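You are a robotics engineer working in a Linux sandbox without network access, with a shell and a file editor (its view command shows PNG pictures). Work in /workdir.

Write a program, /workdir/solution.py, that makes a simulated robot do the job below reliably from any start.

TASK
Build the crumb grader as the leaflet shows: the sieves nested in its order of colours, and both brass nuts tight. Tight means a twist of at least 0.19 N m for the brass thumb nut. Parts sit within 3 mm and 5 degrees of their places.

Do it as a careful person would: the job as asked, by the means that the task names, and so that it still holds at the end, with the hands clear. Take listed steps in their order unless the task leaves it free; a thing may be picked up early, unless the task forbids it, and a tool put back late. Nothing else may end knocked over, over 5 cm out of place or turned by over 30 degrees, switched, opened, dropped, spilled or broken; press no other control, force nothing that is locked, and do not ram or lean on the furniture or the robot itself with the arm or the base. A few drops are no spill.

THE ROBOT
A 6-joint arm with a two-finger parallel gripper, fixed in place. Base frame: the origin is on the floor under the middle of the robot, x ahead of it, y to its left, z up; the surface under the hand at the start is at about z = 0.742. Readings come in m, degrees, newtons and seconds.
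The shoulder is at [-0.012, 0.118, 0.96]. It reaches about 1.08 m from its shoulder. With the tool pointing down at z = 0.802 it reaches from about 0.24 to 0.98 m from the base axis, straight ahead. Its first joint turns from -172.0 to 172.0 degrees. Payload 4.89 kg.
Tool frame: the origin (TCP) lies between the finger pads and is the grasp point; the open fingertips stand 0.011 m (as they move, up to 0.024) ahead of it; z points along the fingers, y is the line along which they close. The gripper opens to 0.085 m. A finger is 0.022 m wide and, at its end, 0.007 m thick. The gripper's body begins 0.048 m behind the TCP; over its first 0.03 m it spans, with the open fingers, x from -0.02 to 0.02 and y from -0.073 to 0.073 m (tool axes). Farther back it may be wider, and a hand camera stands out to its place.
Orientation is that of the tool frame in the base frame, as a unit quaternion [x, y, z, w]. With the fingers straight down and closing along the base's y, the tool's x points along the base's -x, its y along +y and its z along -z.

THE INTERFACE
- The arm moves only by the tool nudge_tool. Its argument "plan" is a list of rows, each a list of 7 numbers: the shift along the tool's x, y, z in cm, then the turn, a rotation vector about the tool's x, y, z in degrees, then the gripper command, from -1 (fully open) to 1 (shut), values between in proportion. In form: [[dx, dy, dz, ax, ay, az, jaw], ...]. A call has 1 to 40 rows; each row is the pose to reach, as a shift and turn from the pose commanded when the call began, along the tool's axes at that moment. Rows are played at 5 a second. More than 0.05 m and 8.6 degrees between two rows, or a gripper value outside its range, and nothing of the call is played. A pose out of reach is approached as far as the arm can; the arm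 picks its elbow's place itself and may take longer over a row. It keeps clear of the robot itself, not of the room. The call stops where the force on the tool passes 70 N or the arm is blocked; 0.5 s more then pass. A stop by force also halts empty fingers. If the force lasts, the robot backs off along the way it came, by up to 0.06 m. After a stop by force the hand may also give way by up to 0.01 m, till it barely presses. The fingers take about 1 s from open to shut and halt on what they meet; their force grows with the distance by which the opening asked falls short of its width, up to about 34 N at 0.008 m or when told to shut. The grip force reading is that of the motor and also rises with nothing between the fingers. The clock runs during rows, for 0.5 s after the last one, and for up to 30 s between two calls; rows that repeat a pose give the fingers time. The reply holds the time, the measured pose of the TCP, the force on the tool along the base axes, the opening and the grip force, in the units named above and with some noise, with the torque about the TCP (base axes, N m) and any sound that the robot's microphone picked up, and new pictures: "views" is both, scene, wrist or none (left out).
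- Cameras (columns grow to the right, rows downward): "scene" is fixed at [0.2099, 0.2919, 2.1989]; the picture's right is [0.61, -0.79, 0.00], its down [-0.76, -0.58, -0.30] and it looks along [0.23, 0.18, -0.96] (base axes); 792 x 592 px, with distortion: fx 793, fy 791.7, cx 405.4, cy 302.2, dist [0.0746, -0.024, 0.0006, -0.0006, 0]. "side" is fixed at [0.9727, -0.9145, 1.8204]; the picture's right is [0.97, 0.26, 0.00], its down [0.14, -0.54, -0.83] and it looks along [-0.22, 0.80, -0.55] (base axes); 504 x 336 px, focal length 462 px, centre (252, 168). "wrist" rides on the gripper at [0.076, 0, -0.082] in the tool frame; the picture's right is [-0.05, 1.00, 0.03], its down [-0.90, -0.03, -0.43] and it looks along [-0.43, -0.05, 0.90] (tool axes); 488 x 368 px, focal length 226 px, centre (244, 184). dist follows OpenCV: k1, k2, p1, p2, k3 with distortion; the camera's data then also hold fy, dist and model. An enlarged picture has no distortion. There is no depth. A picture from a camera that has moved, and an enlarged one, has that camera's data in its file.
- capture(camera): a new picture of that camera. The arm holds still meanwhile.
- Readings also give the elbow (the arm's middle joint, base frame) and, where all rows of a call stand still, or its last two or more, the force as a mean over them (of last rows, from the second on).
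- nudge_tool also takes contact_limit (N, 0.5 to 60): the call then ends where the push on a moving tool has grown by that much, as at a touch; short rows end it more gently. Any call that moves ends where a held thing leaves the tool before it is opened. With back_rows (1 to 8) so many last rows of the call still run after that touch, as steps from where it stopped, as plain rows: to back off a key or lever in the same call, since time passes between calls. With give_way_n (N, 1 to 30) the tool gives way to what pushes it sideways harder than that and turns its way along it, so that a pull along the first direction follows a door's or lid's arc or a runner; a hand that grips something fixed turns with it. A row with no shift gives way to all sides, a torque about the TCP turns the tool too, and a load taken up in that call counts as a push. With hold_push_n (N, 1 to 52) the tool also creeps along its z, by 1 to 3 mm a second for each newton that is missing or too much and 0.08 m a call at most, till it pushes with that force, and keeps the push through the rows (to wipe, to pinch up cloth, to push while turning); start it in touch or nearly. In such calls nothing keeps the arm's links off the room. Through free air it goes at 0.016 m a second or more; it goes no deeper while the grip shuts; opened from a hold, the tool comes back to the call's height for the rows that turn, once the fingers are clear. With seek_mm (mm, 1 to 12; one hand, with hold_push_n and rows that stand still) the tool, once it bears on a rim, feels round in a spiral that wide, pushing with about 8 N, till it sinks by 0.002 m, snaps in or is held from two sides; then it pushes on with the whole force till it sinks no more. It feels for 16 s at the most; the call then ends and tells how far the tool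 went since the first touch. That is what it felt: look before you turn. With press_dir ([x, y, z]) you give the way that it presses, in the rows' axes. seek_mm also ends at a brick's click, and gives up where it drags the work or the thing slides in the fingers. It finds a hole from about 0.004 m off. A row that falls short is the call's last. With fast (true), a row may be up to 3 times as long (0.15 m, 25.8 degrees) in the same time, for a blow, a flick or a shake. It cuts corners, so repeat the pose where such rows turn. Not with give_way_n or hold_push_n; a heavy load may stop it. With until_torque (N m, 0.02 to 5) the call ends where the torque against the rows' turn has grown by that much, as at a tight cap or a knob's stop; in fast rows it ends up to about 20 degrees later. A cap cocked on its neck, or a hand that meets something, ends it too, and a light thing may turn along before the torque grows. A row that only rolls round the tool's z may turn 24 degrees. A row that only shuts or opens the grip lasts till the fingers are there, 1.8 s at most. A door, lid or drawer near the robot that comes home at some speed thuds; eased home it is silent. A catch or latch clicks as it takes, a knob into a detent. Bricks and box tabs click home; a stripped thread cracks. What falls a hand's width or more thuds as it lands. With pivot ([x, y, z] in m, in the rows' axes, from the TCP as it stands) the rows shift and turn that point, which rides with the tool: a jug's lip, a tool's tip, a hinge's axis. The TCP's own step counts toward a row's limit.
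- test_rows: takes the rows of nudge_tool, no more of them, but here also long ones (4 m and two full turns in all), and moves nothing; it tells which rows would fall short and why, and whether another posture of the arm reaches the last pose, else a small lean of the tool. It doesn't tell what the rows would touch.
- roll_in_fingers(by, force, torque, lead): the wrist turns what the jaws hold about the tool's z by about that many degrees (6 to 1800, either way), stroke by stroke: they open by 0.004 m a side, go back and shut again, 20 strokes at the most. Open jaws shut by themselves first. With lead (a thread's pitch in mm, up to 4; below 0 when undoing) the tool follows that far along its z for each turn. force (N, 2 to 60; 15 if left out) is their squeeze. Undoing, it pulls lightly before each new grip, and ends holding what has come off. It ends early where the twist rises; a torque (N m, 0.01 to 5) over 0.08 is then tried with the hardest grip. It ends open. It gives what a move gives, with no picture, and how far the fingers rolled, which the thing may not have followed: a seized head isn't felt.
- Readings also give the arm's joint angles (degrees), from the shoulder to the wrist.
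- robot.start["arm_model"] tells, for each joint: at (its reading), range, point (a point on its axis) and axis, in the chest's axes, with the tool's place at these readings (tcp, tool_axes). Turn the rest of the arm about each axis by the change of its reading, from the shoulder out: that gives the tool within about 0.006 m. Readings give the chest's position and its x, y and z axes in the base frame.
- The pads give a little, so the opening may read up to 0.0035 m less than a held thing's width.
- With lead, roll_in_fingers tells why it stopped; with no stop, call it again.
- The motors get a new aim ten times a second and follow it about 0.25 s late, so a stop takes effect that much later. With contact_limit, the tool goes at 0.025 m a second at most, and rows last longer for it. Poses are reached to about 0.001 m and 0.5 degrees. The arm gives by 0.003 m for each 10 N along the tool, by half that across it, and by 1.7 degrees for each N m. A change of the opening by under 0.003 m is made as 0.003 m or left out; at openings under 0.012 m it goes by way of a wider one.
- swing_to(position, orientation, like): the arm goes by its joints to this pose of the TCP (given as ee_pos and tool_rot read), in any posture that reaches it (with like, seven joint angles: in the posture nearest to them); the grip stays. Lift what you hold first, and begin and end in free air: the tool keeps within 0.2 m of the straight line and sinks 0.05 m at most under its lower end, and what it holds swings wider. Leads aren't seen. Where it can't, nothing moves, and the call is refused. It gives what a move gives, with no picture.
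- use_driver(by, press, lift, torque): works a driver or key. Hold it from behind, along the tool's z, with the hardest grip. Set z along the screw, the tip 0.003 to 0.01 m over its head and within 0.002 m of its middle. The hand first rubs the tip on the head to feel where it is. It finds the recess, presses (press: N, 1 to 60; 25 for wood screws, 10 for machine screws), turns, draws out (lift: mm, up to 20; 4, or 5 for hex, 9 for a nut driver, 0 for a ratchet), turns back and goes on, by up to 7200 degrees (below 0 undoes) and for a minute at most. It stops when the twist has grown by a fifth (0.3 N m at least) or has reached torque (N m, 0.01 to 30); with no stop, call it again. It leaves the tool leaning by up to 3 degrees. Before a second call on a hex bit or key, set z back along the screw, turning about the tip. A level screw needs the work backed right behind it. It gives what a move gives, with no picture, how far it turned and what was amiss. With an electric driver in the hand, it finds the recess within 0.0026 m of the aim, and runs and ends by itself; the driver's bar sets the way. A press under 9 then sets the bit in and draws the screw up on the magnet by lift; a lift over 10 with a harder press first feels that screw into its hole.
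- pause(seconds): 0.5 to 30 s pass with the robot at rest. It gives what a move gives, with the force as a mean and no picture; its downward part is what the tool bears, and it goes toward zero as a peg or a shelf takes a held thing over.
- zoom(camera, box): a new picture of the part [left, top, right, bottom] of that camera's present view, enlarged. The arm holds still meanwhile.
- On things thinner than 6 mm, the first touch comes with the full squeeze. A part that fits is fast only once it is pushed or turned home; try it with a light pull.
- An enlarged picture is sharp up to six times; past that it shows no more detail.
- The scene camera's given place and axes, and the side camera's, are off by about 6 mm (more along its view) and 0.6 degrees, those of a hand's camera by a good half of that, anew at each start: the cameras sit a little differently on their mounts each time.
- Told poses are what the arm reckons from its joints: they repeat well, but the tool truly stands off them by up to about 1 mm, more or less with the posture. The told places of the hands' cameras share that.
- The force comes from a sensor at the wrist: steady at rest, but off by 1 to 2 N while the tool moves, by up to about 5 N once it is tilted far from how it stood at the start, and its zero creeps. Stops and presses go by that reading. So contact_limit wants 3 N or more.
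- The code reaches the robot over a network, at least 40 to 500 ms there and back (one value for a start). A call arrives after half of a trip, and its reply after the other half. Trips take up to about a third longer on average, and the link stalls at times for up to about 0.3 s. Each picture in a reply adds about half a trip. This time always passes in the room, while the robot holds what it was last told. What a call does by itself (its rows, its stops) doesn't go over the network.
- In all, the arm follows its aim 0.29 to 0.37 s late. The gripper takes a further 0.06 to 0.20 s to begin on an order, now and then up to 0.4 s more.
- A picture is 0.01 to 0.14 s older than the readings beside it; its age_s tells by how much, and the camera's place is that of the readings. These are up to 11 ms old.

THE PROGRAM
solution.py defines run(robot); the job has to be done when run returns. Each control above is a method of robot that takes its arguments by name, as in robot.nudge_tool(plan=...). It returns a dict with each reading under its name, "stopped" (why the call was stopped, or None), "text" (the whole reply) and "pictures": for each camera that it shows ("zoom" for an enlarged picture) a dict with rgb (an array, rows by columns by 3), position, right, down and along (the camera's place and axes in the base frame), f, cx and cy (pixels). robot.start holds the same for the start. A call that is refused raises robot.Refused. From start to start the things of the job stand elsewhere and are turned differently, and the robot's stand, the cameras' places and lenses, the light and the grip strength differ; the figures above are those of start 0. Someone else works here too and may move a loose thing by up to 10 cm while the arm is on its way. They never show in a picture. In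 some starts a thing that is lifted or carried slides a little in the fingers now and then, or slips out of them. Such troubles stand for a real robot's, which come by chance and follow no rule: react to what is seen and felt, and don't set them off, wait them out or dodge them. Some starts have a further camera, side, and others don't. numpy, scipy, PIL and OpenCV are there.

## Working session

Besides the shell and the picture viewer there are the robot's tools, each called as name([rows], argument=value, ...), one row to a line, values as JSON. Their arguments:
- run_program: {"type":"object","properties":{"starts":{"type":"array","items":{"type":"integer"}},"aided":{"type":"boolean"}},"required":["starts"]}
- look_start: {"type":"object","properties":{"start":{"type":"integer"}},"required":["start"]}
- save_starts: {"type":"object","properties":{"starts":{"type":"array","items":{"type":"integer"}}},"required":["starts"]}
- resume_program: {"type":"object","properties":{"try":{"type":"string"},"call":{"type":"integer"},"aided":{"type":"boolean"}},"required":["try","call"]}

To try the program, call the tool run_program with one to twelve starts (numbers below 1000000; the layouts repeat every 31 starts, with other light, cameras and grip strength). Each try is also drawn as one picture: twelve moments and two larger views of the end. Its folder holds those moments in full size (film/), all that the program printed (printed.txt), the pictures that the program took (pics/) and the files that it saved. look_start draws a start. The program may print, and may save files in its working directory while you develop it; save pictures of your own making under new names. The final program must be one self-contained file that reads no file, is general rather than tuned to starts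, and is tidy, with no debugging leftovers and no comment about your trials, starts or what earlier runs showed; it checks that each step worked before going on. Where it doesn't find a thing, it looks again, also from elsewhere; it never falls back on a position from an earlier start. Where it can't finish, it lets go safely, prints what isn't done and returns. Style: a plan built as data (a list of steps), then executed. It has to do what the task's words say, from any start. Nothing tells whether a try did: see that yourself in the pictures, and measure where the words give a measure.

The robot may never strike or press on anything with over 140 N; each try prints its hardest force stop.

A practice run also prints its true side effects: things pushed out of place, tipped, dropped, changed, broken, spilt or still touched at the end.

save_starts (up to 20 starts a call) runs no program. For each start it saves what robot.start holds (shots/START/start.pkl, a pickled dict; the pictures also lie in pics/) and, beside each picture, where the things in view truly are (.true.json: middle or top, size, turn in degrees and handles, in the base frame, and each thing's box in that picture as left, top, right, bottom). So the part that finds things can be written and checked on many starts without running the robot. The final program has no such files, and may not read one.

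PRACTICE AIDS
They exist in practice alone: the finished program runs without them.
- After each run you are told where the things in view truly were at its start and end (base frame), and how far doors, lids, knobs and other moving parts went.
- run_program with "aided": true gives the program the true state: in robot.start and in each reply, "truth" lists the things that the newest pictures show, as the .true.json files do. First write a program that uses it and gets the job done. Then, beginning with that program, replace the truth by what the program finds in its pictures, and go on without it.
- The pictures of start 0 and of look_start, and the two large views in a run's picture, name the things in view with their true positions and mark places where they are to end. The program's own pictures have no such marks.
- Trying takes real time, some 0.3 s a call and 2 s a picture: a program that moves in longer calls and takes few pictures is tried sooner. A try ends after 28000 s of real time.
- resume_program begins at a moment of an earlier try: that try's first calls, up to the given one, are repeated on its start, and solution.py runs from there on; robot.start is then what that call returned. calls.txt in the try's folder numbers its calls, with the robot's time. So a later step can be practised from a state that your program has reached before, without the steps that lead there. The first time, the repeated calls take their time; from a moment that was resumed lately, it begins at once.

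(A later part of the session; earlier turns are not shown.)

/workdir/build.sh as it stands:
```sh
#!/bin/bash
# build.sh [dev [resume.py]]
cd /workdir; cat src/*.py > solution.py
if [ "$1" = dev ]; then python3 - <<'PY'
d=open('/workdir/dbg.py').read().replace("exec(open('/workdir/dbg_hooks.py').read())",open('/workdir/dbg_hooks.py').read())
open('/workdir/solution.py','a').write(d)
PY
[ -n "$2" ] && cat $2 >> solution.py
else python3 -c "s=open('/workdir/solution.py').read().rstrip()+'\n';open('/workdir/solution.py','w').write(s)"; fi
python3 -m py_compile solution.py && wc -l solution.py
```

```bash
cd /workdir && cat src/50_route.py src/60_survey.py
```

```text
# ---------------------------------------------------------------- keeping clear of things

class Space:
    """The free room for the arm, with the jaws at one opening and a load (balls in the tool frame) in them.

    Bodies are (pose, solids, doubt): the doubt is how far a body may stand off its pose.
    """
    MARGIN = 0.012

    def __init__(self, arm, table, bodies, opening, load=None):
        self.arm, self.table, self.loaded = arm, table, load is not None
        self.bodies = bodies
        self.balls = np.vstack([gripper_balls(opening), finger_balls(opening)] + [load] * self.loaded)
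        links = [np.linspace(0.06, 0.07, 8), np.full(3, 0.07), np.r_[0.07, np.full(16, 0.042), 0.062],
                 [0.062, 0.05, 0.05, 0.062], [0.062, 0.05, 0.058]]
        self.link_steps = [len(radii) for radii in links]
        self.radii = np.concatenate(links + [self.balls[:, 3]])
        self.off_table = sum(self.link_steps) + len(gripper_balls(opening))

    def clearance(self, postures):
        """For each set of joint angles, the least gap to a body or (fingers and load apart) to the table."""
        poses, corners = (np.array(values) for values in zip(*map(self.arm.chain, postures)))
        shoulder = self.arm.base + self.arm.shoulder_side * unit(corners[:, 0] - corners[:, 1])
        corners = [shoulder, *corners.swapaxes(0, 1)]
        links = [np.linspace(*link, axis=1) for link in zip(corners, corners[1:], self.link_steps)]
        centres = np.concatenate(links + [carry(poses, self.balls[:, :3])], axis=1)
        gaps = np.full(centres.shape[:2], 1.0)
        gaps[:, :self.off_table] = centres[:, :self.off_table, 2] - self.table
        for pose, solids, doubt in self.bodies:
            local = carry(inverse(pose), centres)
            for solid in solids:
                gaps = np.minimum(gaps, solid.distance(local) - doubt)
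        return (gaps - self.radii).min(1)

    def room_at(self, *poses):
        """The least clearance at these poses; -1 if one is out of reach."""
        postures = [self.arm.joints(pose) for pose in poses]
        return -1.0 if any(angles is None for angles in postures) else self.clearance(postures).min()

    def leg(self, start, end, step):
        """Postures from start to end on which the TCP swings round the base and its height changes evenly."""
        ends = np.array([self.arm.chain(angles)[0][:3, 3] for angles in (start, end)]) - self.arm.base
        radii, bearings = norm(ends[:, :2]), np.arctan2(ends[:, 1], ends[:, 0])
        change = end - start
        length = np.hypot(norm(ends[1] - ends[0]), 0.5 * radii.max() * np.ptp(bearings))
        turn = norm([change[0] - change[5], change[1] + change[2] - change[3], change[4], 0.7 * change[0]])
        postures = []
        for share in np.linspace(0, 1, 2 + int(max(length / step, turn / 7))):
            angles = start + share * change
            radius, bearing, height = (first + share * (last - first) for first, last in (radii, bearings, ends[:, 2]))
            pose = self.arm.chain(angles)[0]
            pose[:3, 3] = self.arm.base + [radius * np.cos(bearing), radius * np.sin(bearing), height]
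            solved = self.arm.joints(pose)
            postures.append(angles if solved is None else solved)
        return postures

    def stations(self, start, end):
        """Postures at which a route may turn: over its ends, round them and drawn in toward the base."""
        poses = []
        heights = start[2, 3], end[2, 3]
        for pose in (start, end):
            inward = (self.arm.base - pose[:3, 3]) * [1, 1, 0]
            upright = pointing_down(pose[:3, 3], heading(pose[:3, 0]))
            for height in (*heights, pose[2, 3] + 0.05, *(self.table + np.array([0.14, 0.23, 0.36]))):
                rise = max(height - pose[2, 3], 0) * UP
                poses += [shifted(pose, rise + way * unit(inward)) for way in (0, 0.07, 0.18)]
                poses += [shifted(upright, rise + inward - radius * unit(inward)) for radius in (0.4, 0.6)]
            for turn, height in itertools.product(range(0, 360, 30), heights):
                poses.append(shifted(pose, carry(frame(turn=(0, 0, turn)), (0.15, 0, height - pose[2, 3]))))
        postures = [angles for angles in map(self.arm.joints, poses) if angles is not None]
        return list(np.unique(np.round(postures, 2), axis=0))

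    def route(self, start, goal):
        """Poses for the shortest clear way from a posture to a pose. A load is kept low."""
        end = self.arm.joints(goal)
        if end is None:
            raise Trouble("that place is out of reach")
        stations = self.stations(self.arm.chain(start)[0], goal)
        nodes = [start, end] + [angles for angles, gap in zip(stations, self.clearance(stations)) if gap > 0.003]
        needed = np.minimum(self.clearance(nodes) - 0.002, self.MARGIN)
        places = np.array([self.arm.chain(angles)[0][:3, 3] for angles in nodes])
        queue, reached = [(0.0, 0.0, [0])], set()
        while queue:
            _, cost, way = heapq.heappop(queue)
            here = way[-1]
            if here in reached or (here and self.clearance(self.leg(nodes[way[-2]], nodes[here], 0.012)).min()
                                   < needed[way[-2:]].min()):
                continue
            if here == 1:
                return self.poses_along([nodes[index] for index in way])
            reached.add(here)
            for there in set(range(len(nodes))) - reached:
                height = (places[here, 2] + places[there, 2]) / 2 - self.table
                total = cost + 0.02 + (norm(places[there] - places[here]) * (1 + 8 * height * self.loaded)
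                                       + 20 * (self.MARGIN - needed[there]) * (there != 1))
                heapq.heappush(queue, (total + norm(places[1] - places[there]), total, way + [there]))
        raise Trouble("there is no clear way")

    def poses_along(self, stations):
        step = 0.025 if self.loaded else 0.04
        poses = [self.arm.chain(stations[0])[0]]
        for start, end in zip(stations, stations[1:]):
            for angles in self.leg(start, end, step)[1:] + [end]:
                poses += between(poses[-1], self.arm.chain(angles)[0], 0.046, 8.0)
        return poses[1:]


# ---------------------------------------------------------------- finding the things

@dataclass(eq=False)
class Thing:
    name: str
    shape: object
    pose: np.ndarray = None
    doubt: float = 0.006
    seat: np.ndarray = None
    seated: bool = False

    @property
    def place(self):
        return self.pose[:3, 3]


def bounds(shape, pose, slack):
    """Points round a part, for framing it in a picture."""
    slack = max(slack + 0.006, 0.045 - shape.radius)
    return np.vstack([carry(pose, shape.hull[:, :3]) + slack * way for way in np.vstack([np.eye(3), -np.eye(3)])])


def fit_loose(view, shape, pose, pivot, leeway, search):
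    """Fits a part that may have shifted and turned (six values, in the pivot's frame): (pose, share)."""
    local = inverse(pivot) @ pose

    def arrange(values):
        return [pivot @ frame(values[:3], values[3:]) @ local]

    best = fit_edges([view], shape, arrange, np.zeros(6), leeway)
    chance = np.random.default_rng(0)
    for scope in (0.4, 1, 1):
        if best[1] > 0.8:
            break
        values = np.zeros(6)
        for shrink, blur in ((1, 0.0016), (0.4, 0.001), (0.15, 0.0005)):
            trials = values + chance.uniform(-1, 1, (2000, 6)) * search * scope * shrink
            poses = [arrange(trial)[0] for trial in trials]
            chosen = best_pose(view, shape, arrange(values)[0], poses, blur)
            values = next(trial for trial, other in zip(trials, poses) if other is chosen)
        best = max(best, fit_edges([view], shape, arrange, values, leeway), key=lambda fit: fit[1])
    return arrange(best[0])[0], best[1]


class Survey:
    """Knows where the things are, and moves the arm among them."""

    def __init__(self, robot):
        self.hand = Hand(robot)
        self.table = TABLE_HEIGHT
        self.stand, self.leaflet = Thing("stand", Stand(0.96)), Thing("leaflet", None)
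        self.parts, self.order = {}, []
        self.held = self.grip = None
        self.overview = []
        self.ground = []
        camera = View(robot.start["pictures"]["scene"])
        self.middle = camera.at_height(camera.size / 2, self.table)

    @property
    def seated(self):
        return sorted((part for part in self.parts.values() if part.seated), key=lambda part: part.seat[2, 3])

    # ------------------------------------------------------------ moving

    def bodies(self, *without):
        """What the arm has to keep clear of: (pose, solids, doubt)."""
        things = [thing for thing in (self.stand, *self.parts.values())
                  if thing.pose is not None and thing is not self.held and thing not in without]
        bodies = [(thing.pose, thing.shape.solids, thing.doubt) for thing in things]
        if self.leaflet.pose is None:
            return bodies + [(frame(self.hand.arm.base * [1, 1, 0]), [Tube(2, 0, self.table + 0.3, 0.28)], 0)]
        return bodies + [(*body, self.leaflet.doubt) for body in self.leaflet.shape.bodies(self.leaflet.pose)]

    def space(self, opening=None, without=None):
        load = None
        if self.held:
            load = np.c_[carry(self.grip, self.held.shape.hull[:, :3]), self.held.shape.hull[:, 3]]
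        return Space(self.hand.arm, self.table, self.bodies(without), opening or self.hand.opening, load)

    def travel(self, pose, stop_short=False):
        """Goes round the things to a pose. Near the stand a load goes by feel, or stops short there."""
        hand, space = self.hand, self.space()
        poses = space.route(hand.angles, pose)
        near = [False] * len(poses)
        if self.held:
            space.bodies = [(thing.pose, thing.shape.solids, 0) for thing in (self.stand, *self.seated)]
            near = [space.room_at(pose) < 0.035 for pose in poses]
        for close, stretch in itertools.groupby(zip(near, poses), key=lambda pair: pair[0]):
            if close and stop_short:
                return
            stopped = hand.play([pose for _, pose in stretch], **({"contact_limit": 6} if close else {}))
            if stopped:
                raise Trouble(stopped)

    def travel_to_any(self, poses):
        """Goes to the first of the poses that is free."""
        space = self.space()
        pose = next((pose for pose in poses if space.room_at(pose) > 0.008), None)
        if pose is not None:
            self.travel(pose)
        return pose is not None

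    def look_down_on(self, point, distance):
        roll = self.hand.angles[5]
        rolls = sorted(range(-150, 151, 30), key=lambda other: abs(other - roll))
        return self.travel_to_any(self.hand.looking_at(point, distance + more, roll, lean)
                                  for lean in (0, -15, 15, -30, 30, -45) for more in (0, 0.06, 0.14) for roll in rolls)

    # ------------------------------------------------------------ looking

    def screened(self, view, *without):
        """The view, knowing what the other things hide in it."""
        view = copy.copy(view)
        if self.leaflet.pose is not None:
            view.screens = view.screens + self.leaflet.shape.bodies(self.leaflet.pose)[:1]
        things = self.seated + [self.stand] * (self.stand.pose is not None)
        view.screens = view.screens + [(thing.pose, thing.shape.solids) for thing in things if thing not in without]
        if self.held and self.held not in without:
            view.screens.append((self.hand.pose @ self.grip, self.held.shape.solids))
        return view

    def overviews(self):
        """Views of the whole table, each with the arm drawn in to another side."""
        hand = self.hand
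        bearing = heading(self.middle - hand.arm.base)
        side = 1 if heading(hand.pose[:3, 3] - hand.arm.base) > bearing else -1
        for swing in (35 * side, -35 * side, 0):
            place = carry(frame(hand.arm.base * [1, 1, 0], (0, 0, bearing + 12 + swing)), (0.36, 0, self.table))
            if self.travel_to_any(pointing_down(place + height * UP, bearing + swing + 170) for height in (0.2, 0.35)):
                yield hand.scene_view()

    def hand_views(self, centre):
        """Wide views from the hand, over a place and ever farther round it."""
        places = [centre + [x, y, 0] for x in spread(0.5, 0.25) for y in spread(0.5, 0.25)]
        for place in sorted(places, key=lambda place: norm(place - centre)):
            if norm(place - self.middle) < 0.5 and self.look_down_on(place, 0.34):
                yield self.hand.wrist_view()

    def find_stand_and_leaflet(self):
        hand = self.hand
        hand.move(shifted(hand.pose, max(self.table + 0.35 - hand.pose[2, 3], 0) * UP), 0.03)
        for view in itertools.chain(self.overviews(), self.hand_views(self.middle)):
            self.overview.append(view)
            if len(self.overview) == 1:
                continue
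            stands = [(seen.shows(carry(pose, self.stand.shape.outline[:, :3])).mean(), pose) for seen in self.overview[-2:]
                      for pose in find(seen, self.stand.shape, self.middle, 0.55, 3, 0.08)[:1]]
            if stands and self.stand.pose is None:
                self.stand.pose, self.stand.doubt = max(stands, key=lambda stand: stand[0])[1], 0.03
            if self.stand.pose is not None and self.locate_leaflet(0.045):
                return
        raise Trouble("the stand and the leaflet were not both found")

    def locate_leaflet(self, doubt):
        fits = [fit for view in self.overview for fit in leaflet_fits(view, self.stand.place)]
        share, shape, pose = max(fits, key=lambda fit: fit[0], default=(0, None, None))
        if share > 0.45:
            self.leaflet = Thing("leaflet", shape, pose, doubt)
        return share > 0.45

    def stand_view(self, slack):
        shape = self.stand.shape
        points = np.vstack([rectangle(95 * shape.mm + slack, 65 * shape.mm + slack, 0)]
                           + [circle(0.01 + slack, shape.height, x) for x in shape.posts])
        return self.hand.wrist_view(carry(self.stand.pose, points[:, :3]))

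    def calibrate(self):
        """Sees the stand from near and far, for its pose and scale and the errors of the joints and the hand's camera."""
        hand, stand, sights = self.hand, self.stand, []
        viewpoints = [(0, 0, 0.48, 14), (0, -22, 0.3, 14), (-75, -18, 0.46, 5), (-160, 0, 0.28, 14), (-160, 0, 0.48, 20),
                      (-80, 12, 0.29, 14), (0, 12, 0.46, 5), (80, 12, 0.29, 20), (160, 0, 0.48, 8), (80, -15, 0.3, 14)]
        for roll, lean, distance, aside in viewpoints * 2:
            if len(sights) < 8 and self.travel_to_any(hand.looking_at(stand.place, distance + more, roll, lean * share, aside)
                                                      for share in (1, 0.5, 0) for more in (0, 0.03, -0.04, 0.07, -0.09)):
                view = self.stand_view(0.008 if sights else 0.04)
                poses = (find(view, stand.shape, stand.place, 0.13, 1, 0.08)
                         or find(hand.wrist_view(), stand.shape, stand.place, 0.2, 2, 0.08))
                if poses:
                    moved = norm(poses[0][:3, 3] - stand.place) > (0.025 if sights else 0.06)
                    sights = [] if moved else sights + [(view, hand.angles, poses[0])]
                    stand.pose, stand.doubt = poses[0], 0.015
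                if len(sights) == 8 and not self.solve_calibration(sights):
                    sights = sights[4:]
        if len(sights) < 8:
            raise Trouble("the stand could not be measured")

    def solve_calibration(self, sights):
        hand, shape, guess = self.hand, self.stand.shape, self.stand.pose

        def unpack(values):
            pose = guess @ frame(values[:3], (0, 0, values[3]))
            return pose, 1 + values[4], frame(values[5:8], values[8:11]), np.r_[0, values[11:], 0]

        def arrange(values):
            pose, size, wrist_error, joint_error = unpack(values)
            return [view.pose @ inverse(hand.correction(angles, joint_error) @ view.pose @ wrist_error)
                    @ pose @ scaled(size) for view, angles, _ in sights]

        def centre_misses(values):
            centre = (0, 0, 20 * shape.mm)
            misses = [view.project(carry(pose, centre)) - view.project(carry(seen, centre))
                      for (view, _, seen), pose in zip(sights, arrange(values))]
            return np.r_[np.ravel(misses), values / leeway]

        leeway = np.array([0.02, 0.02, 0.02, 2, 0.04] + [0.003, 0.003, 0.005] + [0.3] * 3 + [0.04] * 4)
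        values = least_squares(centre_misses, np.zeros(15), x_scale=leeway).x
        values, share = fit_edges([sight[0] for sight in sights], shape, arrange, values, leeway, (8, 6, 4, 3, 2, 2))
        if share < 0.8:
            return False
        pose, size, hand.wrist_error, hand.joint_error = unpack(values)
        self.stand.shape, self.stand.pose, self.stand.doubt = Stand(1000 * shape.mm * size), pose, 0.0
        self.table = self.middle[2] = pose[2, 3]
        return True

    def align_scene(self):
        """Corrects the scene camera by where it sees the measured stand."""
        hand, stand = self.hand, self.stand
        self.overview = list(itertools.islice(self.overviews(), 2))
        marks = stand.shape.outline[:, :3]
        for view in sorted(self.overview, key=lambda view: -view.shows(carry(stand.pose, marks)).mean()):
            for pose in find(view, stand.shape, stand.place, 0.1, 1, 0.02):
                seen, true = (unit(carry(inverse(view.pose) @ either, marks)) for either in (pose, stand.pose))
                change = frame(turn=Rotation.align_vectors(true, seen)[0].as_rotvec(degrees=True))
                hand.scene_error = hand.scene_error @ change
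                for each in self.overview:
                    each.pose = each.pose @ change
                return self.locate_leaflet(0.008)
        raise Trouble("the scene camera does not show the stand where it was measured")

    def find_parts(self):
        stand = self.stand
        scale = 1000 * stand.shape.mm
        shapes = {"pan": Ring(scale, "grey"), **{f"{colour} sieve": Ring(scale, colour) for colour in HUES},
                  "lid": Lid(scale), "clamp bar": Bar(scale), "first nut": Nut(scale), "second nut": Nut(scale)}
        self.parts = {name: Thing(name, shape) for name, shape in shapes.items()}
        self.ground = [stand.place, *carry(self.leaflet.pose, self.leaflet.shape.panel(0, 0, 1, 1, 2))]
        for part in self.parts.values():
            any(self.spot(part, view, self.middle, 0.65, 0.006) for view in self.overview)

    def spot(self, part, view, centre, half, doubt):
        """Looks in a view for a part that lies on the table, and notes where it is."""
        others = [other for other in self.parts.values() if other is not part and other.pose is not None]
        for pose in find(self.screened(view), part.shape, np.r_[centre[:2], self.table], half, 3 + int(20 * half)):
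            taken = [other for other in others if norm(other.place - pose[:3, 3]) < 0.012]
            if not taken and self.stand.shape.solids[0].distance(carry(inverse(self.stand.pose), pose[:3, 3])) > 0.005:
                part.pose, part.doubt = pose, doubt
                self.ground.append(part.place)
                return True
        return False

    def read_leaflet(self):
        hand, leaflet = self.hand, self.leaflet
        corners = carry(leaflet.pose, leaflet.shape.panel(0, 0, 1, 1, 2))

        def views():
            yield hand.scene_view(corners)
            for _ in self.overviews():
                yield hand.scene_view(corners)
            for back in (0.0, 0.08, -0.08):
                place = carry(leaflet.pose, (0, -back, 0.33))
                if self.travel_to_any(pointing_down(place, heading(-leaflet.pose[:3, 1]), lean) for lean in (-25, -10, 0)):
                    yield hand.wrist_view(corners)

        self.order = next(filter(None, (read_order(view, leaflet.shape, leaflet.pose) for view in views())), None)
        if not self.order:
            raise Trouble("the leaflet could not be read")

    def search(self, part):
        """Finds a part that is not where it was expected."""
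        centre = self.middle if part.pose is None else np.r_[part.place[:2], self.table]
        part.pose = None
        if self.spot(part, self.hand.wrist_view(), centre, 0.2, 0.003):
            return
        for view in itertools.chain(self.overviews(), self.hand_views(centre)):
            if self.spot(part, view, self.middle, 0.65, 0.006):
                return
        raise Trouble(f"the {part.name} is nowhere to be seen")

    def check_stand(self):
        """Sees that the stand is where it was measured, and follows it if it is not."""
        stand, seated = self.stand, self.seated
        shape = copy.copy(stand.shape)
        shape.solids = shape.solids + [Tube(52 * shape.mm, 0, part.seat[2, 3] + part.shape.height) for part in seated[:5]]
        tips = [(x, 0, shape.height) for x in shape.posts]
        pose, share = fit_level(self.screened(self.hand.wrist_view(), stand), shape, stand.pose)
        if share < 0.6:
            views = (self.screened(view, stand, *seated) for view in self.hand_views(stand.place))
            pose = next((pose for view in views for pose in find(view, shape, stand.place, 0.15)), None)
            if pose is None:
                raise Trouble("the stand is nowhere to be seen")
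            pose = pose @ frame(turn=(0, 0, 180 * (pose[:3, 0] @ stand.pose[:3, 0] < 0)))
        if norm(carry(pose, tips) - carry(stand.pose, tips)).max() > (0.0012 if share > 0.92 else 0.003):
            stand.pose = pose
            for part in seated:
                part.pose = pose @ part.seat
```

```bash
cd /workdir && cat src/65_job.py src/70_plan.py
```

```text
# ---------------------------------------------------------------- handling the parts

def grasps(shape, pose):
    """Every (cost, tool pose) that pinches a part; upright ones cost least."""
    corners = [(x, y * (shape.width / 2 + 0.007), fingertip(shape.width)) for x in (-0.011, 0.011) for y in (-1, 1)]
    for cost, place, yaw, tips in shape.holds():
        for lean, tip in itertools.product((0, 8, -8, 15, -15, 22, -22, 29, -29, 36, -36, 43, -43, 50, -50), tips):
            tool = pointing_down((0, 0, 0), yaw, lean, tip)
            slant = np.hypot(lean, tip)
            tool[2, 3] = max(shape.floor - 0.0001 * slant, 0.0015) - carry(tool, corners)[:, 2].min()
            tool[:2, 3] = place[:2] - tool[:2, 2] * (place[2] - tool[2, 3]) / tool[2, 2]
            yield cost + slant + abs(lean) / 2 + 20 * (lean != 0), pose @ tool


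class Job(Survey):
    def best_grasp(self, part, choices=None):
        """Of the grasps of a part, the best one that the arm has room for; or None."""
        hand, shape = self.hand, part.shape
        space, roll = self.space(shape.gap, part), hand.angles[5]
        best, least = None, np.inf
        for cost, pose in sorted(choices or grasps(shape, part.pose), key=lambda grasp: grasp[0]):
            if cost > least:
                break
            angles = hand.arm.joints(shifted(pose, part.doubt * unit(pose[:3, 3] - hand.arm.base)))
            if angles is not None:
                room = space.room_at(pose, shifted(pose, LIFT * UP), *(pose @ frame((0, 0, -back)) for back in (0.02, 0.045)))
                cost += abs(angles[5] - shape.roll) / 40 + abs(angles[5] - roll) / 60
                cost += 300 * max(0.025 - room, 0) + 8000 * max(0.004 - room, 0)
                if room > -0.002 and cost < least:
                    best, least = pose, cost
        return best

    def close_look(self, part):
        """Measures a part from just short of its grasp, or else from above; False if it isn't there."""
        grasp = self.best_grasp(part)
        if grasp is None or not self.travel_to_any(grasp @ frame((ahead, 0, -back)) for back in (0.11, 0.08, 0.14)
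                                                   for ahead in (carry(inverse(grasp), part.place)[0] - 0.02, 0)):
            self.look_down_on(part.place, 0.2)
        view = self.hand.wrist_view(bounds(part.shape, part.pose, 0.012))
        if part.place[2] > self.table + 0.003:
            return self.measure(part, view)
        return self.spot(part, view, part.place, 0.025, 0.001)

    def measure(self, part, view):
        """Corrects the pose of a part that need not stand level; False if it isn't there."""
        play = np.array([0.008, 0.008, 0.006, 10, 10, part.shape.play[5]])
        pose, share = fit_loose(self.screened(view, part), part.shape, part.pose, part.pose, play / 8, play)
        if share > 0.55:
            part.pose, part.doubt = pose, 0.001
        return share > 0.55

    def measure_grip(self):
        """Sees how the held part lies in the fingers."""
        hand, shape = self.hand, self.held.shape
        pose, pinch = hand.pose @ self.grip, hand.pose @ frame((0, 0, fingertip(shape.width) - 0.007))
        if abs(hand.opening - shape.width) < 0.007:
            view = self.screened(hand.wrist_view(bounds(shape, pose, 0.008)), self.held)
            pose, share = fit_loose(view, shape, pose, pinch, shape.play / 5, shape.play)
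            if share > 0.55:
                self.grip = inverse(hand.pose) @ pose
                return
        raise Trouble(f"the {self.held.name} is not in the fingers as it should be")

    def locate(self, part):
        self.hand.open_to(WIDE_OPEN)
        for _ in range(4):
            if part.pose is not None and self.close_look(part):
                return
            self.search(part)
        raise Trouble(f"the {part.name} could not be measured")

    def free_table(self, places, *without):
        """For places on the table: the gap to the nearest thing, and how far each lies outside the known table."""
        known = cv2.convexHull(np.array(self.ground, np.float32)[:, :2].copy())
        gaps = [solid.distance(carry(inverse(pose), places)) - doubt
                for pose, solids, doubt in self.bodies(*without) for solid in solids]
        return np.min(gaps, axis=0), np.array([-cv2.pointPolygonTest(known, tuple(place[:2]), True) for place in places])

    def drags(self, part):
        """Ways to drag a part to where it can be held well, short ones first: (tool pose in its hook, shift)."""
        shape, space = part.shape, self.space(0.001, part)
        good = [(cost, pose) for cost, pose in grasps(shape, part.pose) if cost == 0]
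        hooks = [pointing_down((0, 0, 0), yaw, lean) for lean in (28, -28, 38, -38, 48, -48) for yaw in range(0, 360, 20)]
        hooks = [shifted(tool, carry(part.pose, shape.hook) - carry(tool, (-0.011 * np.sign(tool[2, 0]), 0, fingertip(0))))
                 for tool in hooks]
        for length, bearing in itertools.product((0.04, 0.06, 0.08, 0.11, 0.14, 0.17, 0.21), range(0, 360, 15)):
            way = frame(turn=(0, 0, bearing))[:3, 0]
            swept = np.vstack([carry(part.pose, shape.hull[::2, :3]) + far * way for far in np.arange(length, 0.01, -0.02)])
            free, outside = self.free_table(swept, part)
            if free.min() > 0.012 and outside.mean() < 0.04 and self.best_grasp(
                    part, [(cost, shifted(pose, (length - 0.02) * way)) for cost, pose in good]) is not None:
                for tool in hooks:
                    poses = [shifted(tool, far * way + high * UP) for far in np.linspace(0, length, 4) for high in (0, LIFT)]
                    if tool[:3, 2] @ way < 0.1 and space.room_at(*poses) > 0.005:
                        yield tool, length * way

    def drag(self, part, tool, shift):
        hand = self.hand
        hand.open_to(0)
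        self.travel(shifted(tool, LIFT * UP))
        hand.settle(shifted(tool, 0.015 * UP))
        if hand.feel(tool, 4, 0.002) < 0.003:
            hand.feel(shifted(tool, shift), 10)
            part.pose, part.doubt = shifted(part.pose, (hand.pose - tool)[:3, 3] * [1, 1, 0]), 0.006
        hand.move(shifted(hand.pose, LIFT * UP), 0.01)

    def take(self, part):
        hand = self.hand
        for drags_left in (2, 1, 0):
            self.locate(part)
            grasp = self.best_grasp(part)
            awkward = grasp is None or not part.shape.held_well(inverse(grasp) @ part.pose)
            drag = drags_left and awkward and part.shape.hook and next(self.drags(part), None)
            if not drag:
                break
            self.drag(part, *drag)
        if grasp is None:
            raise Trouble(f"the {part.name} can't be reached")
        hand.open_to(part.shape.gap)
        near = grasp @ frame((0, 0, -0.035))
        self.travel(near)
        hand.move(near)
        if hand.feel(grasp, 5) > 0.003:
            hand.move(near)
            raise Trouble(f"the fingers met something on their way to the {part.name}")
        hand.settle(grasp)
        hand.open_to(0)
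        self.held, self.grip = part, part.shape.squared(inverse(hand.pose) @ part.pose)
        try:
            self.measure_grip()
        except Trouble:
            self.let_go()
            raise
        hand.move(shifted(hand.pose, LIFT * UP), 0.01)

    def placing(self, seats, height):
        """Of the (cost, pose) pairs for the held part, the pose that the arm comes down to best; or None."""
        space, roll = self.space(), self.hand.angles[5]
        bare = Space(self.hand.arm, self.table, self.bodies(), self.held.shape.gap)
        best, least = None, np.inf
        for cost, seat in seats:
            tool = seat @ inverse(self.grip)
            angles = self.hand.arm.joints(tool)
            if angles is not None and cost < least:
                room = min(space.room_at(shifted(tool, height * UP)) + 0.01, bare.room_at(tool, tool @ frame((0, 0, -0.04))))
                cost += abs(angles[5] - roll) / 60 + abs(angles[5] - self.held.shape.roll) / 50 + 500 * max(0.02 - room, 0)
                if room > 0.0005 and cost < least:
                    best, least = seat, cost
        return best

    def let_go(self):
        hand, part = self.hand, self.held
        part.pose, self.held = hand.pose @ self.grip, None
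        hand.open_to(part.shape.gap - 0.004)
        hand.move(hand.pose @ frame((0, 0, -0.04)), 0.01)

    def set_aside(self):
        """Stands the held part on a free patch of table where it can be taken upright."""
        hand, part = self.hand, self.held
        now = hand.pose @ self.grip
        places = np.array([self.middle + [x, y, 0] for x in spread(0.6, 0.02) for y in spread(0.6, 0.02)])
        reach = norm((places - hand.arm.base)[:, :2])
        free, outside = self.free_table(places + 0.008 * UP)
        free -= part.shape.radius
        costs = 30 * norm(places - now[:3, 3]) + 300 * np.maximum(0.045 - free, 0) + 100 * np.maximum(outside, 0)
        good = np.flatnonzero((reach > 0.42) & (reach < 0.87) & (outside < 0.04) & (free > 0.01))
        seats = [(costs[index] + abs(turn) / 30, frame(places[index], (0, 0, heading(now[:3, 0]) + turn)))
                 for index in sorted(good, key=costs.__getitem__)[:150] for turn in (0, 25, -25)]
        seat = self.placing(seats, LIFT)
        if seat is None:
            raise Trouble(f"there is no room to put the {part.name} down")
        self.travel(shifted(seat @ inverse(self.grip), LIFT * UP))
        with contextlib.suppress(Trouble):
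            self.measure_grip()
        tool = seat @ inverse(self.grip)
        hand.feel(shifted(tool, 0.008 * UP), 4)
        hand.feel(shifted(tool, -0.002 * UP), 3, 0.0012)
        self.let_go()
        part.pose = seat

    def over_seat(self, height):
        """The tool pose that has the held part so far short of entering its seat."""
        part = self.held
        return shifted(self.stand.pose @ part.seat @ inverse(self.grip), (part.shape.entry + height) * UP)

    def put(self):
        """Carries the held part to its seat and lowers it till it bears there. False if the grip won't do for that."""
        hand, part = self.hand, self.held
        shape = part.shape
        seat = self.placing([(0, self.stand.pose @ part.seat @ frame(turn=(0, 0, turn))) for turn in shape.turns], LIFT)
        if seat is None or not shape.held_well(self.grip):
            return False
        part.seat = inverse(self.stand.pose) @ seat
        for stop_short in (True, False):
            self.travel(self.over_seat(0.012), stop_short)
            self.measure_grip()
            if not shape.held_well(self.grip):
                return False
        self.check_stand()
        self.travel(self.over_seat(0.004))
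        hand.settle(self.over_seat(0.003))
        hand.feel(self.over_seat(-shape.entry - 0.004), 4, 0.0012)
        if carry(inverse(self.stand.pose @ part.seat) @ hand.pose, self.grip[:3, 3])[2] > 0.0028:
            hand.move(self.over_seat(0.012), 0.004)
            raise Trouble(f"the {part.name} did not go into its seat")
        return True

    def bring(self, part):
        """Ends with the part on its seat, still held. A part that lies badly in the fingers is taken anew."""
        for _ in range(4):
            if not self.held:
                self.take(part)
            if self.put():
                return
            self.set_aside()
        raise Trouble(f"no good grip on the {part.name} was found")

    def check_seat(self, part):
        part.pose = seat = self.stand.pose @ part.seat
        seen = self.measure(part, self.hand.wrist_view(bounds(part.shape, seat, 0.008)))
        if not seen or norm(part.place - seat[:3, 3]) > 0.003 or angle_between(part.pose[:3, 2], UP) > 4:
            raise Trouble(f"the {part.name} does not sit in its place")

    def stack(self, name, seat):
        part = self.parts[name]
        part.seat = seat
        self.bring(part)
        self.let_go()
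        self.check_seat(part)
        part.pose, part.doubt, part.seated = self.stand.pose @ part.seat, 0.0, True

    # ------------------------------------------------------------ the nuts

    def start_nut(self, name, seat):
        """Sets a nut on its post and turns it under a light push till a light pull shows that the thread has taken."""
        hand, part = self.hand, self.parts[name]
        part.seat = seat
        self.bring(part)
        post, turn = hand.pose @ self.grip, min(240, 160 - hand.angles[5])
        poses = [post @ frame(turn=(0, 0, -angle)) @ inverse(self.grip) for angle in np.arange(0, turn, 7.5)]
        stopped = hand.play(poses, hold_push_n=4)
        pressed = hand.pose
        hand.move(shifted(pressed, 0.0035 * UP), 0.001)
        if stopped or hand.pose[2, 3] - pressed[2, 3] > 0.0012:
            hand.move(self.over_seat(0.012), 0.004)
            raise Trouble(f"the {name} did not take its thread")
        self.held, part.doubt, part.seated = None, 0.0, True
        self.sink(part, turn)
        hand.open_to(part.shape.gap)

    def sink(self, part, turn):
        part.seat = shifted(part.seat, -part.shape.lead * turn / 360 * UP)
        part.pose = self.stand.pose @ part.seat

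    def straddle(self, part, roll):
        """Brings the open fingers round a nut on its post, upright and with the wrist rolled so far."""
        hand, shape = self.hand, part.shape
        place = part.place + (shape.floor + fingertip(shape.width)) * UP
        bearing = heading(place - hand.arm.base) + 170
        yaw = bearing + hand.arm.joints(pointing_down(place, bearing))[5]
        if norm(hand.pose[:3, 3] - place) > 0.008:
            hand.open_to(shape.gap)
            hand.move(shifted(hand.pose, max(place[2] + 0.035 - hand.pose[2, 3], 0) * UP))
            self.travel(pointing_down(place + 0.035 * UP, yaw - hand.angles[5]))
            self.check_stand()
            place[:2] = part.place[:2]
            if hand.feel(pointing_down(place, yaw - hand.angles[5]), 5) > 0.003:
                raise Trouble(f"the fingers met something on their way to the {part.name}")
        hand.move(pointing_down(place, yaw - hand.angles[5]))
        hand.roll(roll - hand.angles[5])
        hand.settle(pointing_down(place, yaw - roll))

    def run_down(self, name, height):
        """Turns a nut down to a height on its post, or till it is snug."""
        hand, part = self.hand, self.parts[name]
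        self.straddle(part, -150)
        stops = 0
        while stops < 2 and (left := (part.seat[2, 3] - height) / part.shape.lead * 360) > 10:
            hand.roll(-150 - hand.angles[5])
            hand.open_to(0)
            stops = stops + 1 if hand.roll(min(left, 300), part.shape.lead, until_torque=0.12) else 0
            self.sink(part, hand.angles[5] + 150)
            hand.open_to(part.shape.gap)
        self.check_seat(part)

    def tighten(self, name, torques):
        """Turns a nut till the wrist feels the first of these torques that the pads can carry."""
        hand, part = self.hand, self.parts[name]
        for torque in torques:
            self.straddle(part, 0)
            hand.reading = hand.robot.roll_in_fingers(by=270, lead=1000 * part.shape.lead, torque=torque, force=30)
            if "rose to the torque" in hand.reading["text"]:
                return
        raise Trouble(f"the {name} is not tight")

    # ------------------------------------------------------------ when a step fails, and at the end

    def recover(self):
        """Gets the hand empty and into free air."""
        hand, part = self.hand, self.held
        if part:
            hand.open_to(0)
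            if hand.opening > max(part.shape.width - 0.02, 0.001):
                return self.set_aside()
            pose, self.held = hand.pose @ self.grip, None
            part.pose, part.doubt = frame((*pose[:2, 3], self.table), (0, 0, heading(pose[:3, 0]))), 0.006
        hand.feel(hand.pose @ frame((0, 0, -0.03)), 8)

    def withdraw(self):
        hand = self.hand
        if self.held:
            self.set_aside()
        hand.feel(hand.pose @ frame((0, 0, -0.04)), 8)
        next(self.overviews(), None)


# ---------------------------------------------------------------- the plan
# A step is (what it is called, the method of Job that does and checks it, its arguments).

TRIES = 6
TIGHTENING = (0.3, 0.3, 0.26, 0.23, 0.21)

SURVEY = [
    ("find the stand and the leaflet", Job.find_stand_and_leaflet),
    ("measure the stand", Job.calibrate),
    ("align the scene camera", Job.align_scene),
    ("find the parts", Job.find_parts),
    ("read the leaflet", Job.read_leaflet),
]


def assembly(order, mm):
    """Both nuts are run down before either is tightened: one alone would lever the bar off the other post."""
    names = ["pan", *(f"{colour} sieve" for colour in order), "lid", "clamp bar"]
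    heights = 18, 42, 66, 90, 114, 138, 148
    return [(f"seat the {name}", Job.stack, name, frame((0, 0, height * mm))) for name, height in zip(names, heights)] + [
        ("start the first nut", Job.start_nut, "first nut", frame((70 * mm, 0, 165 * mm))),
        ("run the first nut down to near the bar", Job.run_down, "first nut", 159.1 * mm),
        ("start the second nut", Job.start_nut, "second nut", frame((-70 * mm, 0, 165 * mm))),
        ("run the second nut down on the bar", Job.run_down, "second nut", 158.1 * mm),
        ("run the first nut down on the bar", Job.run_down, "first nut", 157.9 * mm),
        ("tighten the first nut", Job.tighten, "first nut", TIGHTENING),
        ("tighten the second nut", Job.tighten, "second nut", TIGHTENING),
        ("try the first nut again", Job.tighten, "first nut", TIGHTENING[2:]),
        ("try the second nut again", Job.tighten, "second nut", TIGHTENING[2:]),
    ]


def execute(job, plan, failures):
    """Takes the steps in their order; returns those that are not done."""
    for index, (title, action, *arguments) in enumerate(plan):
        for _ in range(TRIES):
            try:
                action(job, *arguments)
                break
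            except failures as failure:
                print(f"{title}: {failure}")
                with contextlib.suppress(*failures):
                    job.recover()
        else:
            return [step[0] for step in plan[index:]]
    return []


def run(robot):
    job, failures = Job(robot), (Trouble, robot.Refused)
    undone = execute(job, SURVEY, failures)
    undone += ["build the grader"] if undone else execute(job, assembly(job.order, job.stand.shape.mm), failures)
    undone += execute(job, [("take the hand clear", Job.withdraw)], failures)
    print("Not done: " + "; ".join(undone) if undone else "The grader is built and both nuts are tight.")
```

```bash
cd /workdir && cat dbg.py dbg_hooks.py lg.sh && ./build.sh dev && ls runs | tail -20
```

```text
# ======== dev only ========
import time as _time, pickle as _pickle, functools as _ft, traceback as _tb
np.set_printoptions(precision=4,suppress=True,linewidth=220)
_D=dict(depth=0,n=0,job=None,img=0,t=0.0,truth=None,robot=None)
_LOG=open('log.txt','w')
def _log(*a): print('%4d %6.1f %s'%(_D['n'],_D['t'],'  '*_D['depth'])+' '.join(str(x) for x in a),flush=True,file=_LOG)
def _p(P):
    if P is None: return 'None'
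    return '[%.1f %.1f %.1f|yaw%.1f tilt%.1f]'%(*(P[:3,3]*1000),heading(P[:3,0]),min(angle_between(P[:3,2],UP),angle_between(P[:3,2],-UP)))
def _s(x):
    if isinstance(x,Thing): return x.name
    if isinstance(x,np.ndarray): return _p(x) if x.shape==(4,4) else str(x) if x.size<7 else 'arr'
    if isinstance(x,(bool,np.bool_,str,int,type(None))): return str(x)
    if isinstance(x,float): return '%.4f'%x
    return type(x).__name__
def _overlay(view,shape,pose,tag):
    im=np.ascontiguousarray(view.rgb[...,::-1]); k=1
    if pose is not None:
        rows=visible_edges(view,shape,pose)
        if len(rows):
            px,n=edge_pixels(view,rows,pose); q,_,w=find_edges(view,rows,pose,2)
            for a,b,c,r in zip(px,q,w,rows):
                cv2.circle(im,tuple(int(v) for v in np.round(a*8)),8,(0,255,0) if c>.3*r[10] and norm(a-b)<1.2 else (255,0,255),-1,cv2.LINE_AA,3)
    cv2.putText(im,'%d %s'%(_D['n'],tag),(4,16),0,.55,(0,255,255),2); _D['img']+=1
    cv2.imwrite('o%03d_%03d.jpg'%(_D['n'],_D['img']),im)
class _Robot:
    def __init__(s,r): s._r=r; s.start=r.start; s.Refused=r.Refused
    def __getattr__(s,name):
        f=getattr(s._r,name)
        def g(**k):
            _D['n']+=1; r=f(**k); _D['t']=r.get('time_s',_D['t'])
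            if r.get('truth'): _D['truth']=r['truth']
            opts={a:b for a,b in k.items() if a!='plan'}
            if name not in('zoom','capture') and (opts or r.get('stopped') or name!='nudge_tool' or 'sound' in r['text'] or norm(r['contact_force'])>6):
                extra=[l for l in r['text'].split('\n') if l.split(':')[0] not in('time_s','ee_pos','tool_rot','contact_force','torque','opening','grasp_force','joint angles','elbow',"joints allow a turn about the tool's z of",'chest position','chest axes')]
                _log('.',name,opts,'z%.1f'%(1000*r['ee_pos'][2]),'F',r['contact_force'],'T',r['torque'],'op%.1f'%(1000*r['opening']),'g',r['grasp_force'],' / '.join(extra))
            return r
        return g
def _wrap(cls,name,after=None):
    if not hasattr(cls,name): return
    f=getattr(cls,name)
    @_ft.wraps(f)
    def g(self,*a,**k):
        if cls is Job: _D['job']=self
        t0=_time.process_time(); head=name+'('+','.join(map(_s,a))+')'
        if not after: _log(head)
        _D['depth']+=1
        try: r=f(self,*a,**k)
        except Trouble as e:
            _D['depth']-=1; _log('!!',head,e); raise
        _D['depth']-=1
        if after: _log(head,'->',_s(r),after(self,r,*a),'cpu%.1f'%(_time.process_time()-t0))
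        return r
    setattr(cls,name,g)
def _true(part,P):
    T=_D['truth']
    if not T or P is None: return ''
    T=T['things'] if isinstance(T,dict) else T
    key={'pan':'bottom pan','lid':'sieve lid','stand':'sieve stand'}.get(part.name,'brass thumb nut' if 'nut' in part.name else part.name)
    c=carry(P,(0,0,part.shape.height/2)); T=[t for t in T if t['name']==key]
    if not T: return '(no truth)'
    t=min(T,key=lambda t:norm(c-t['centre'])); return 'ERR %s truetilt %s yaw %s'%(np.round(1000*(c-t['centre']),1),t['tilt'],t['yaw'])
exec(open('/workdir/dbg_hooks.py').read())
_run=run
def _save(job,tag):
    h=job.hand; r=h.robot; h.robot=None; ov=job.overview; job.overview=[]
    def enc(o):
        if isinstance(o,(Job,Hand,Arm,Thing,Part,Stand,Leaflet,Tube,Box)): return ('@',type(o).__name__,id(o),{k:enc(v) for k,v in vars(o).items()})
        if isinstance(o,dict): return {k:enc(v) for k,v in o.items() if k!='pictures'}
        if isinstance(o,list): return [enc(v) for v in o]
        return o
    _pickle.dump((enc(job),r.start),open('state_%03d.pkl'%_D['n'],'wb')); h.robot=r; job.overview=ov
def _load(robot,path):
    e,start=_pickle.load(open(path,'rb')); seen={}
    def dec(o):
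        if isinstance(o,tuple) and o[:1]==('@',):
            if o[2] not in seen:
                c=globals()[o[1]]; x=seen[o[2]]=c.__new__(c); vars(x).update({k:dec(v) for k,v in o[3].items()})
                if isinstance(x,(Part,Stand)): x.__init__(1000*x.mm,*([x.colour] if c is Ring else []))
            return seen[o[2]]
        if isinstance(o,dict): return {k:dec(v) for k,v in o.items()}
        if isinstance(o,list): return [dec(v) for v in o]
        return o
    job=dec(e); job.hand.robot=robot
    if 'ee_pos' in robot.start: job.hand.reading=robot.start
    robot.start=start; _D['n']=int(path[-7:-4]); return job
def run(robot):
    robot=_Robot(robot)
    try:
        if 'RESUME' in globals(): resumed(_load(robot,RESUME))
        else: _run(robot)
    except Trouble as e: _log('TROUBLE',e)
    except Exception: _tb.print_exc(file=__import__('sys').stdout)
    _log('END cpu %.0f'%_time.process_time())
for _n in 'find_stand_and_leaflet calibrate find_parts search take drag set_aside put let_go stack start_nut run_down tighten recover withdraw'.split(): _wrap(Job,_n)
def _a_spot(j,r,part,view,*a):
    if not any(view is v for v in j.overview): _overlay(view,part.shape,part.pose,'spot %s %s'%(part.name,r))
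    return _p(part.pose)+(_true(part,part.pose) if r else '')
_wrap(Job,'spot',_a_spot)
_wrap(Job,'solve_calibration',lambda j,r,*a:'%s s%.3f %s'%(_p(j.stand.pose),1000*j.stand.shape.mm,_true(j.stand,j.stand.pose)))
_wrap(Job,'locate_leaflet',lambda j,r,*a:_p(j.leaflet.pose))
_wrap(Job,'read_leaflet',lambda j,r,*a:j.order)
_wrap(Job,'measure_grip',lambda j,r,*a:'grip%s op%.1f %s'%(_p(j.grip),1000*j.hand.opening,_true(j.held,j.hand.pose@j.grip)))
_wrap(Hand,'settle',lambda h,r,P:'miss %s'%np.round(1000*(h.pose[:3,3]-P[:3,3]),1))
_wrap(Hand,'feel',lambda h,r,*a:'')
_fl=fit_loose
def fit_loose(view,shape,*a):
    r=_fl(view,shape,*a); _overlay(view,shape,r[0],'fit %.2f'%r[1]); _log('fit_loose share %.2f'%r[1]); return r
def _saver(name):
    f=getattr(Job,name)
    def g(self,*a):
        _save(self,name); _log('SAVED before',name); return f(self,*a)
    setattr(Job,name,g)
for _n in ('stack','start_nut','run_down','tighten','recover'): _saver(_n)
_wrap(Job,'measure',lambda j,r,p,v:'in stand %s %s'%(_p(inverse(j.stand.pose@(p.seat if p.seat is not None else np.eye(4)))@p.pose),_true(p,p.pose)))
_flv=fit_level
def _cs(j,f=Job.check_stand):
    def fl(view,shape,pose,*a):
        r=_flv(view,shape,pose,*a); _overlay(view,shape,r[0],'stand %.2f'%r[1]); _log('check_stand %.2f'%r[1],_p(inverse(j.stand.pose)@r[0])); return r
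    globals()['fit_level']=fl
    try: f(j)
    finally: globals()['fit_level']=_flv
Job.check_stand=_cs
#!/bin/bash
# lg.sh run [from [to]]
awk -v a=${2:-0} -v b=${3:-99999} '($1+0>=a && $1+0<=b) || $1+0==0' runs/$1*/log.txt | grep -v "settle(\|best_grasp\|feel(\|let_go\|SAVED" | sed 's/View,\[[^]]*\],//; s/truetilt/tt/; s/nudge_tool//; s/; the commanded pose is now the measured one//; s/ cpu0.[0-9]//; s/  */ /g' | cut -c1-${W:-200}
1806 solution.py
003_start0
005_start22
006_start22
007_start22
008_start0
009_start0
010_start0
011_start0
012_start0
013_start0
014_start0
015_start0
016_start0
017_start1
017_start2
017_start3
018_start13
018_start2
018_start26
018_start3
```

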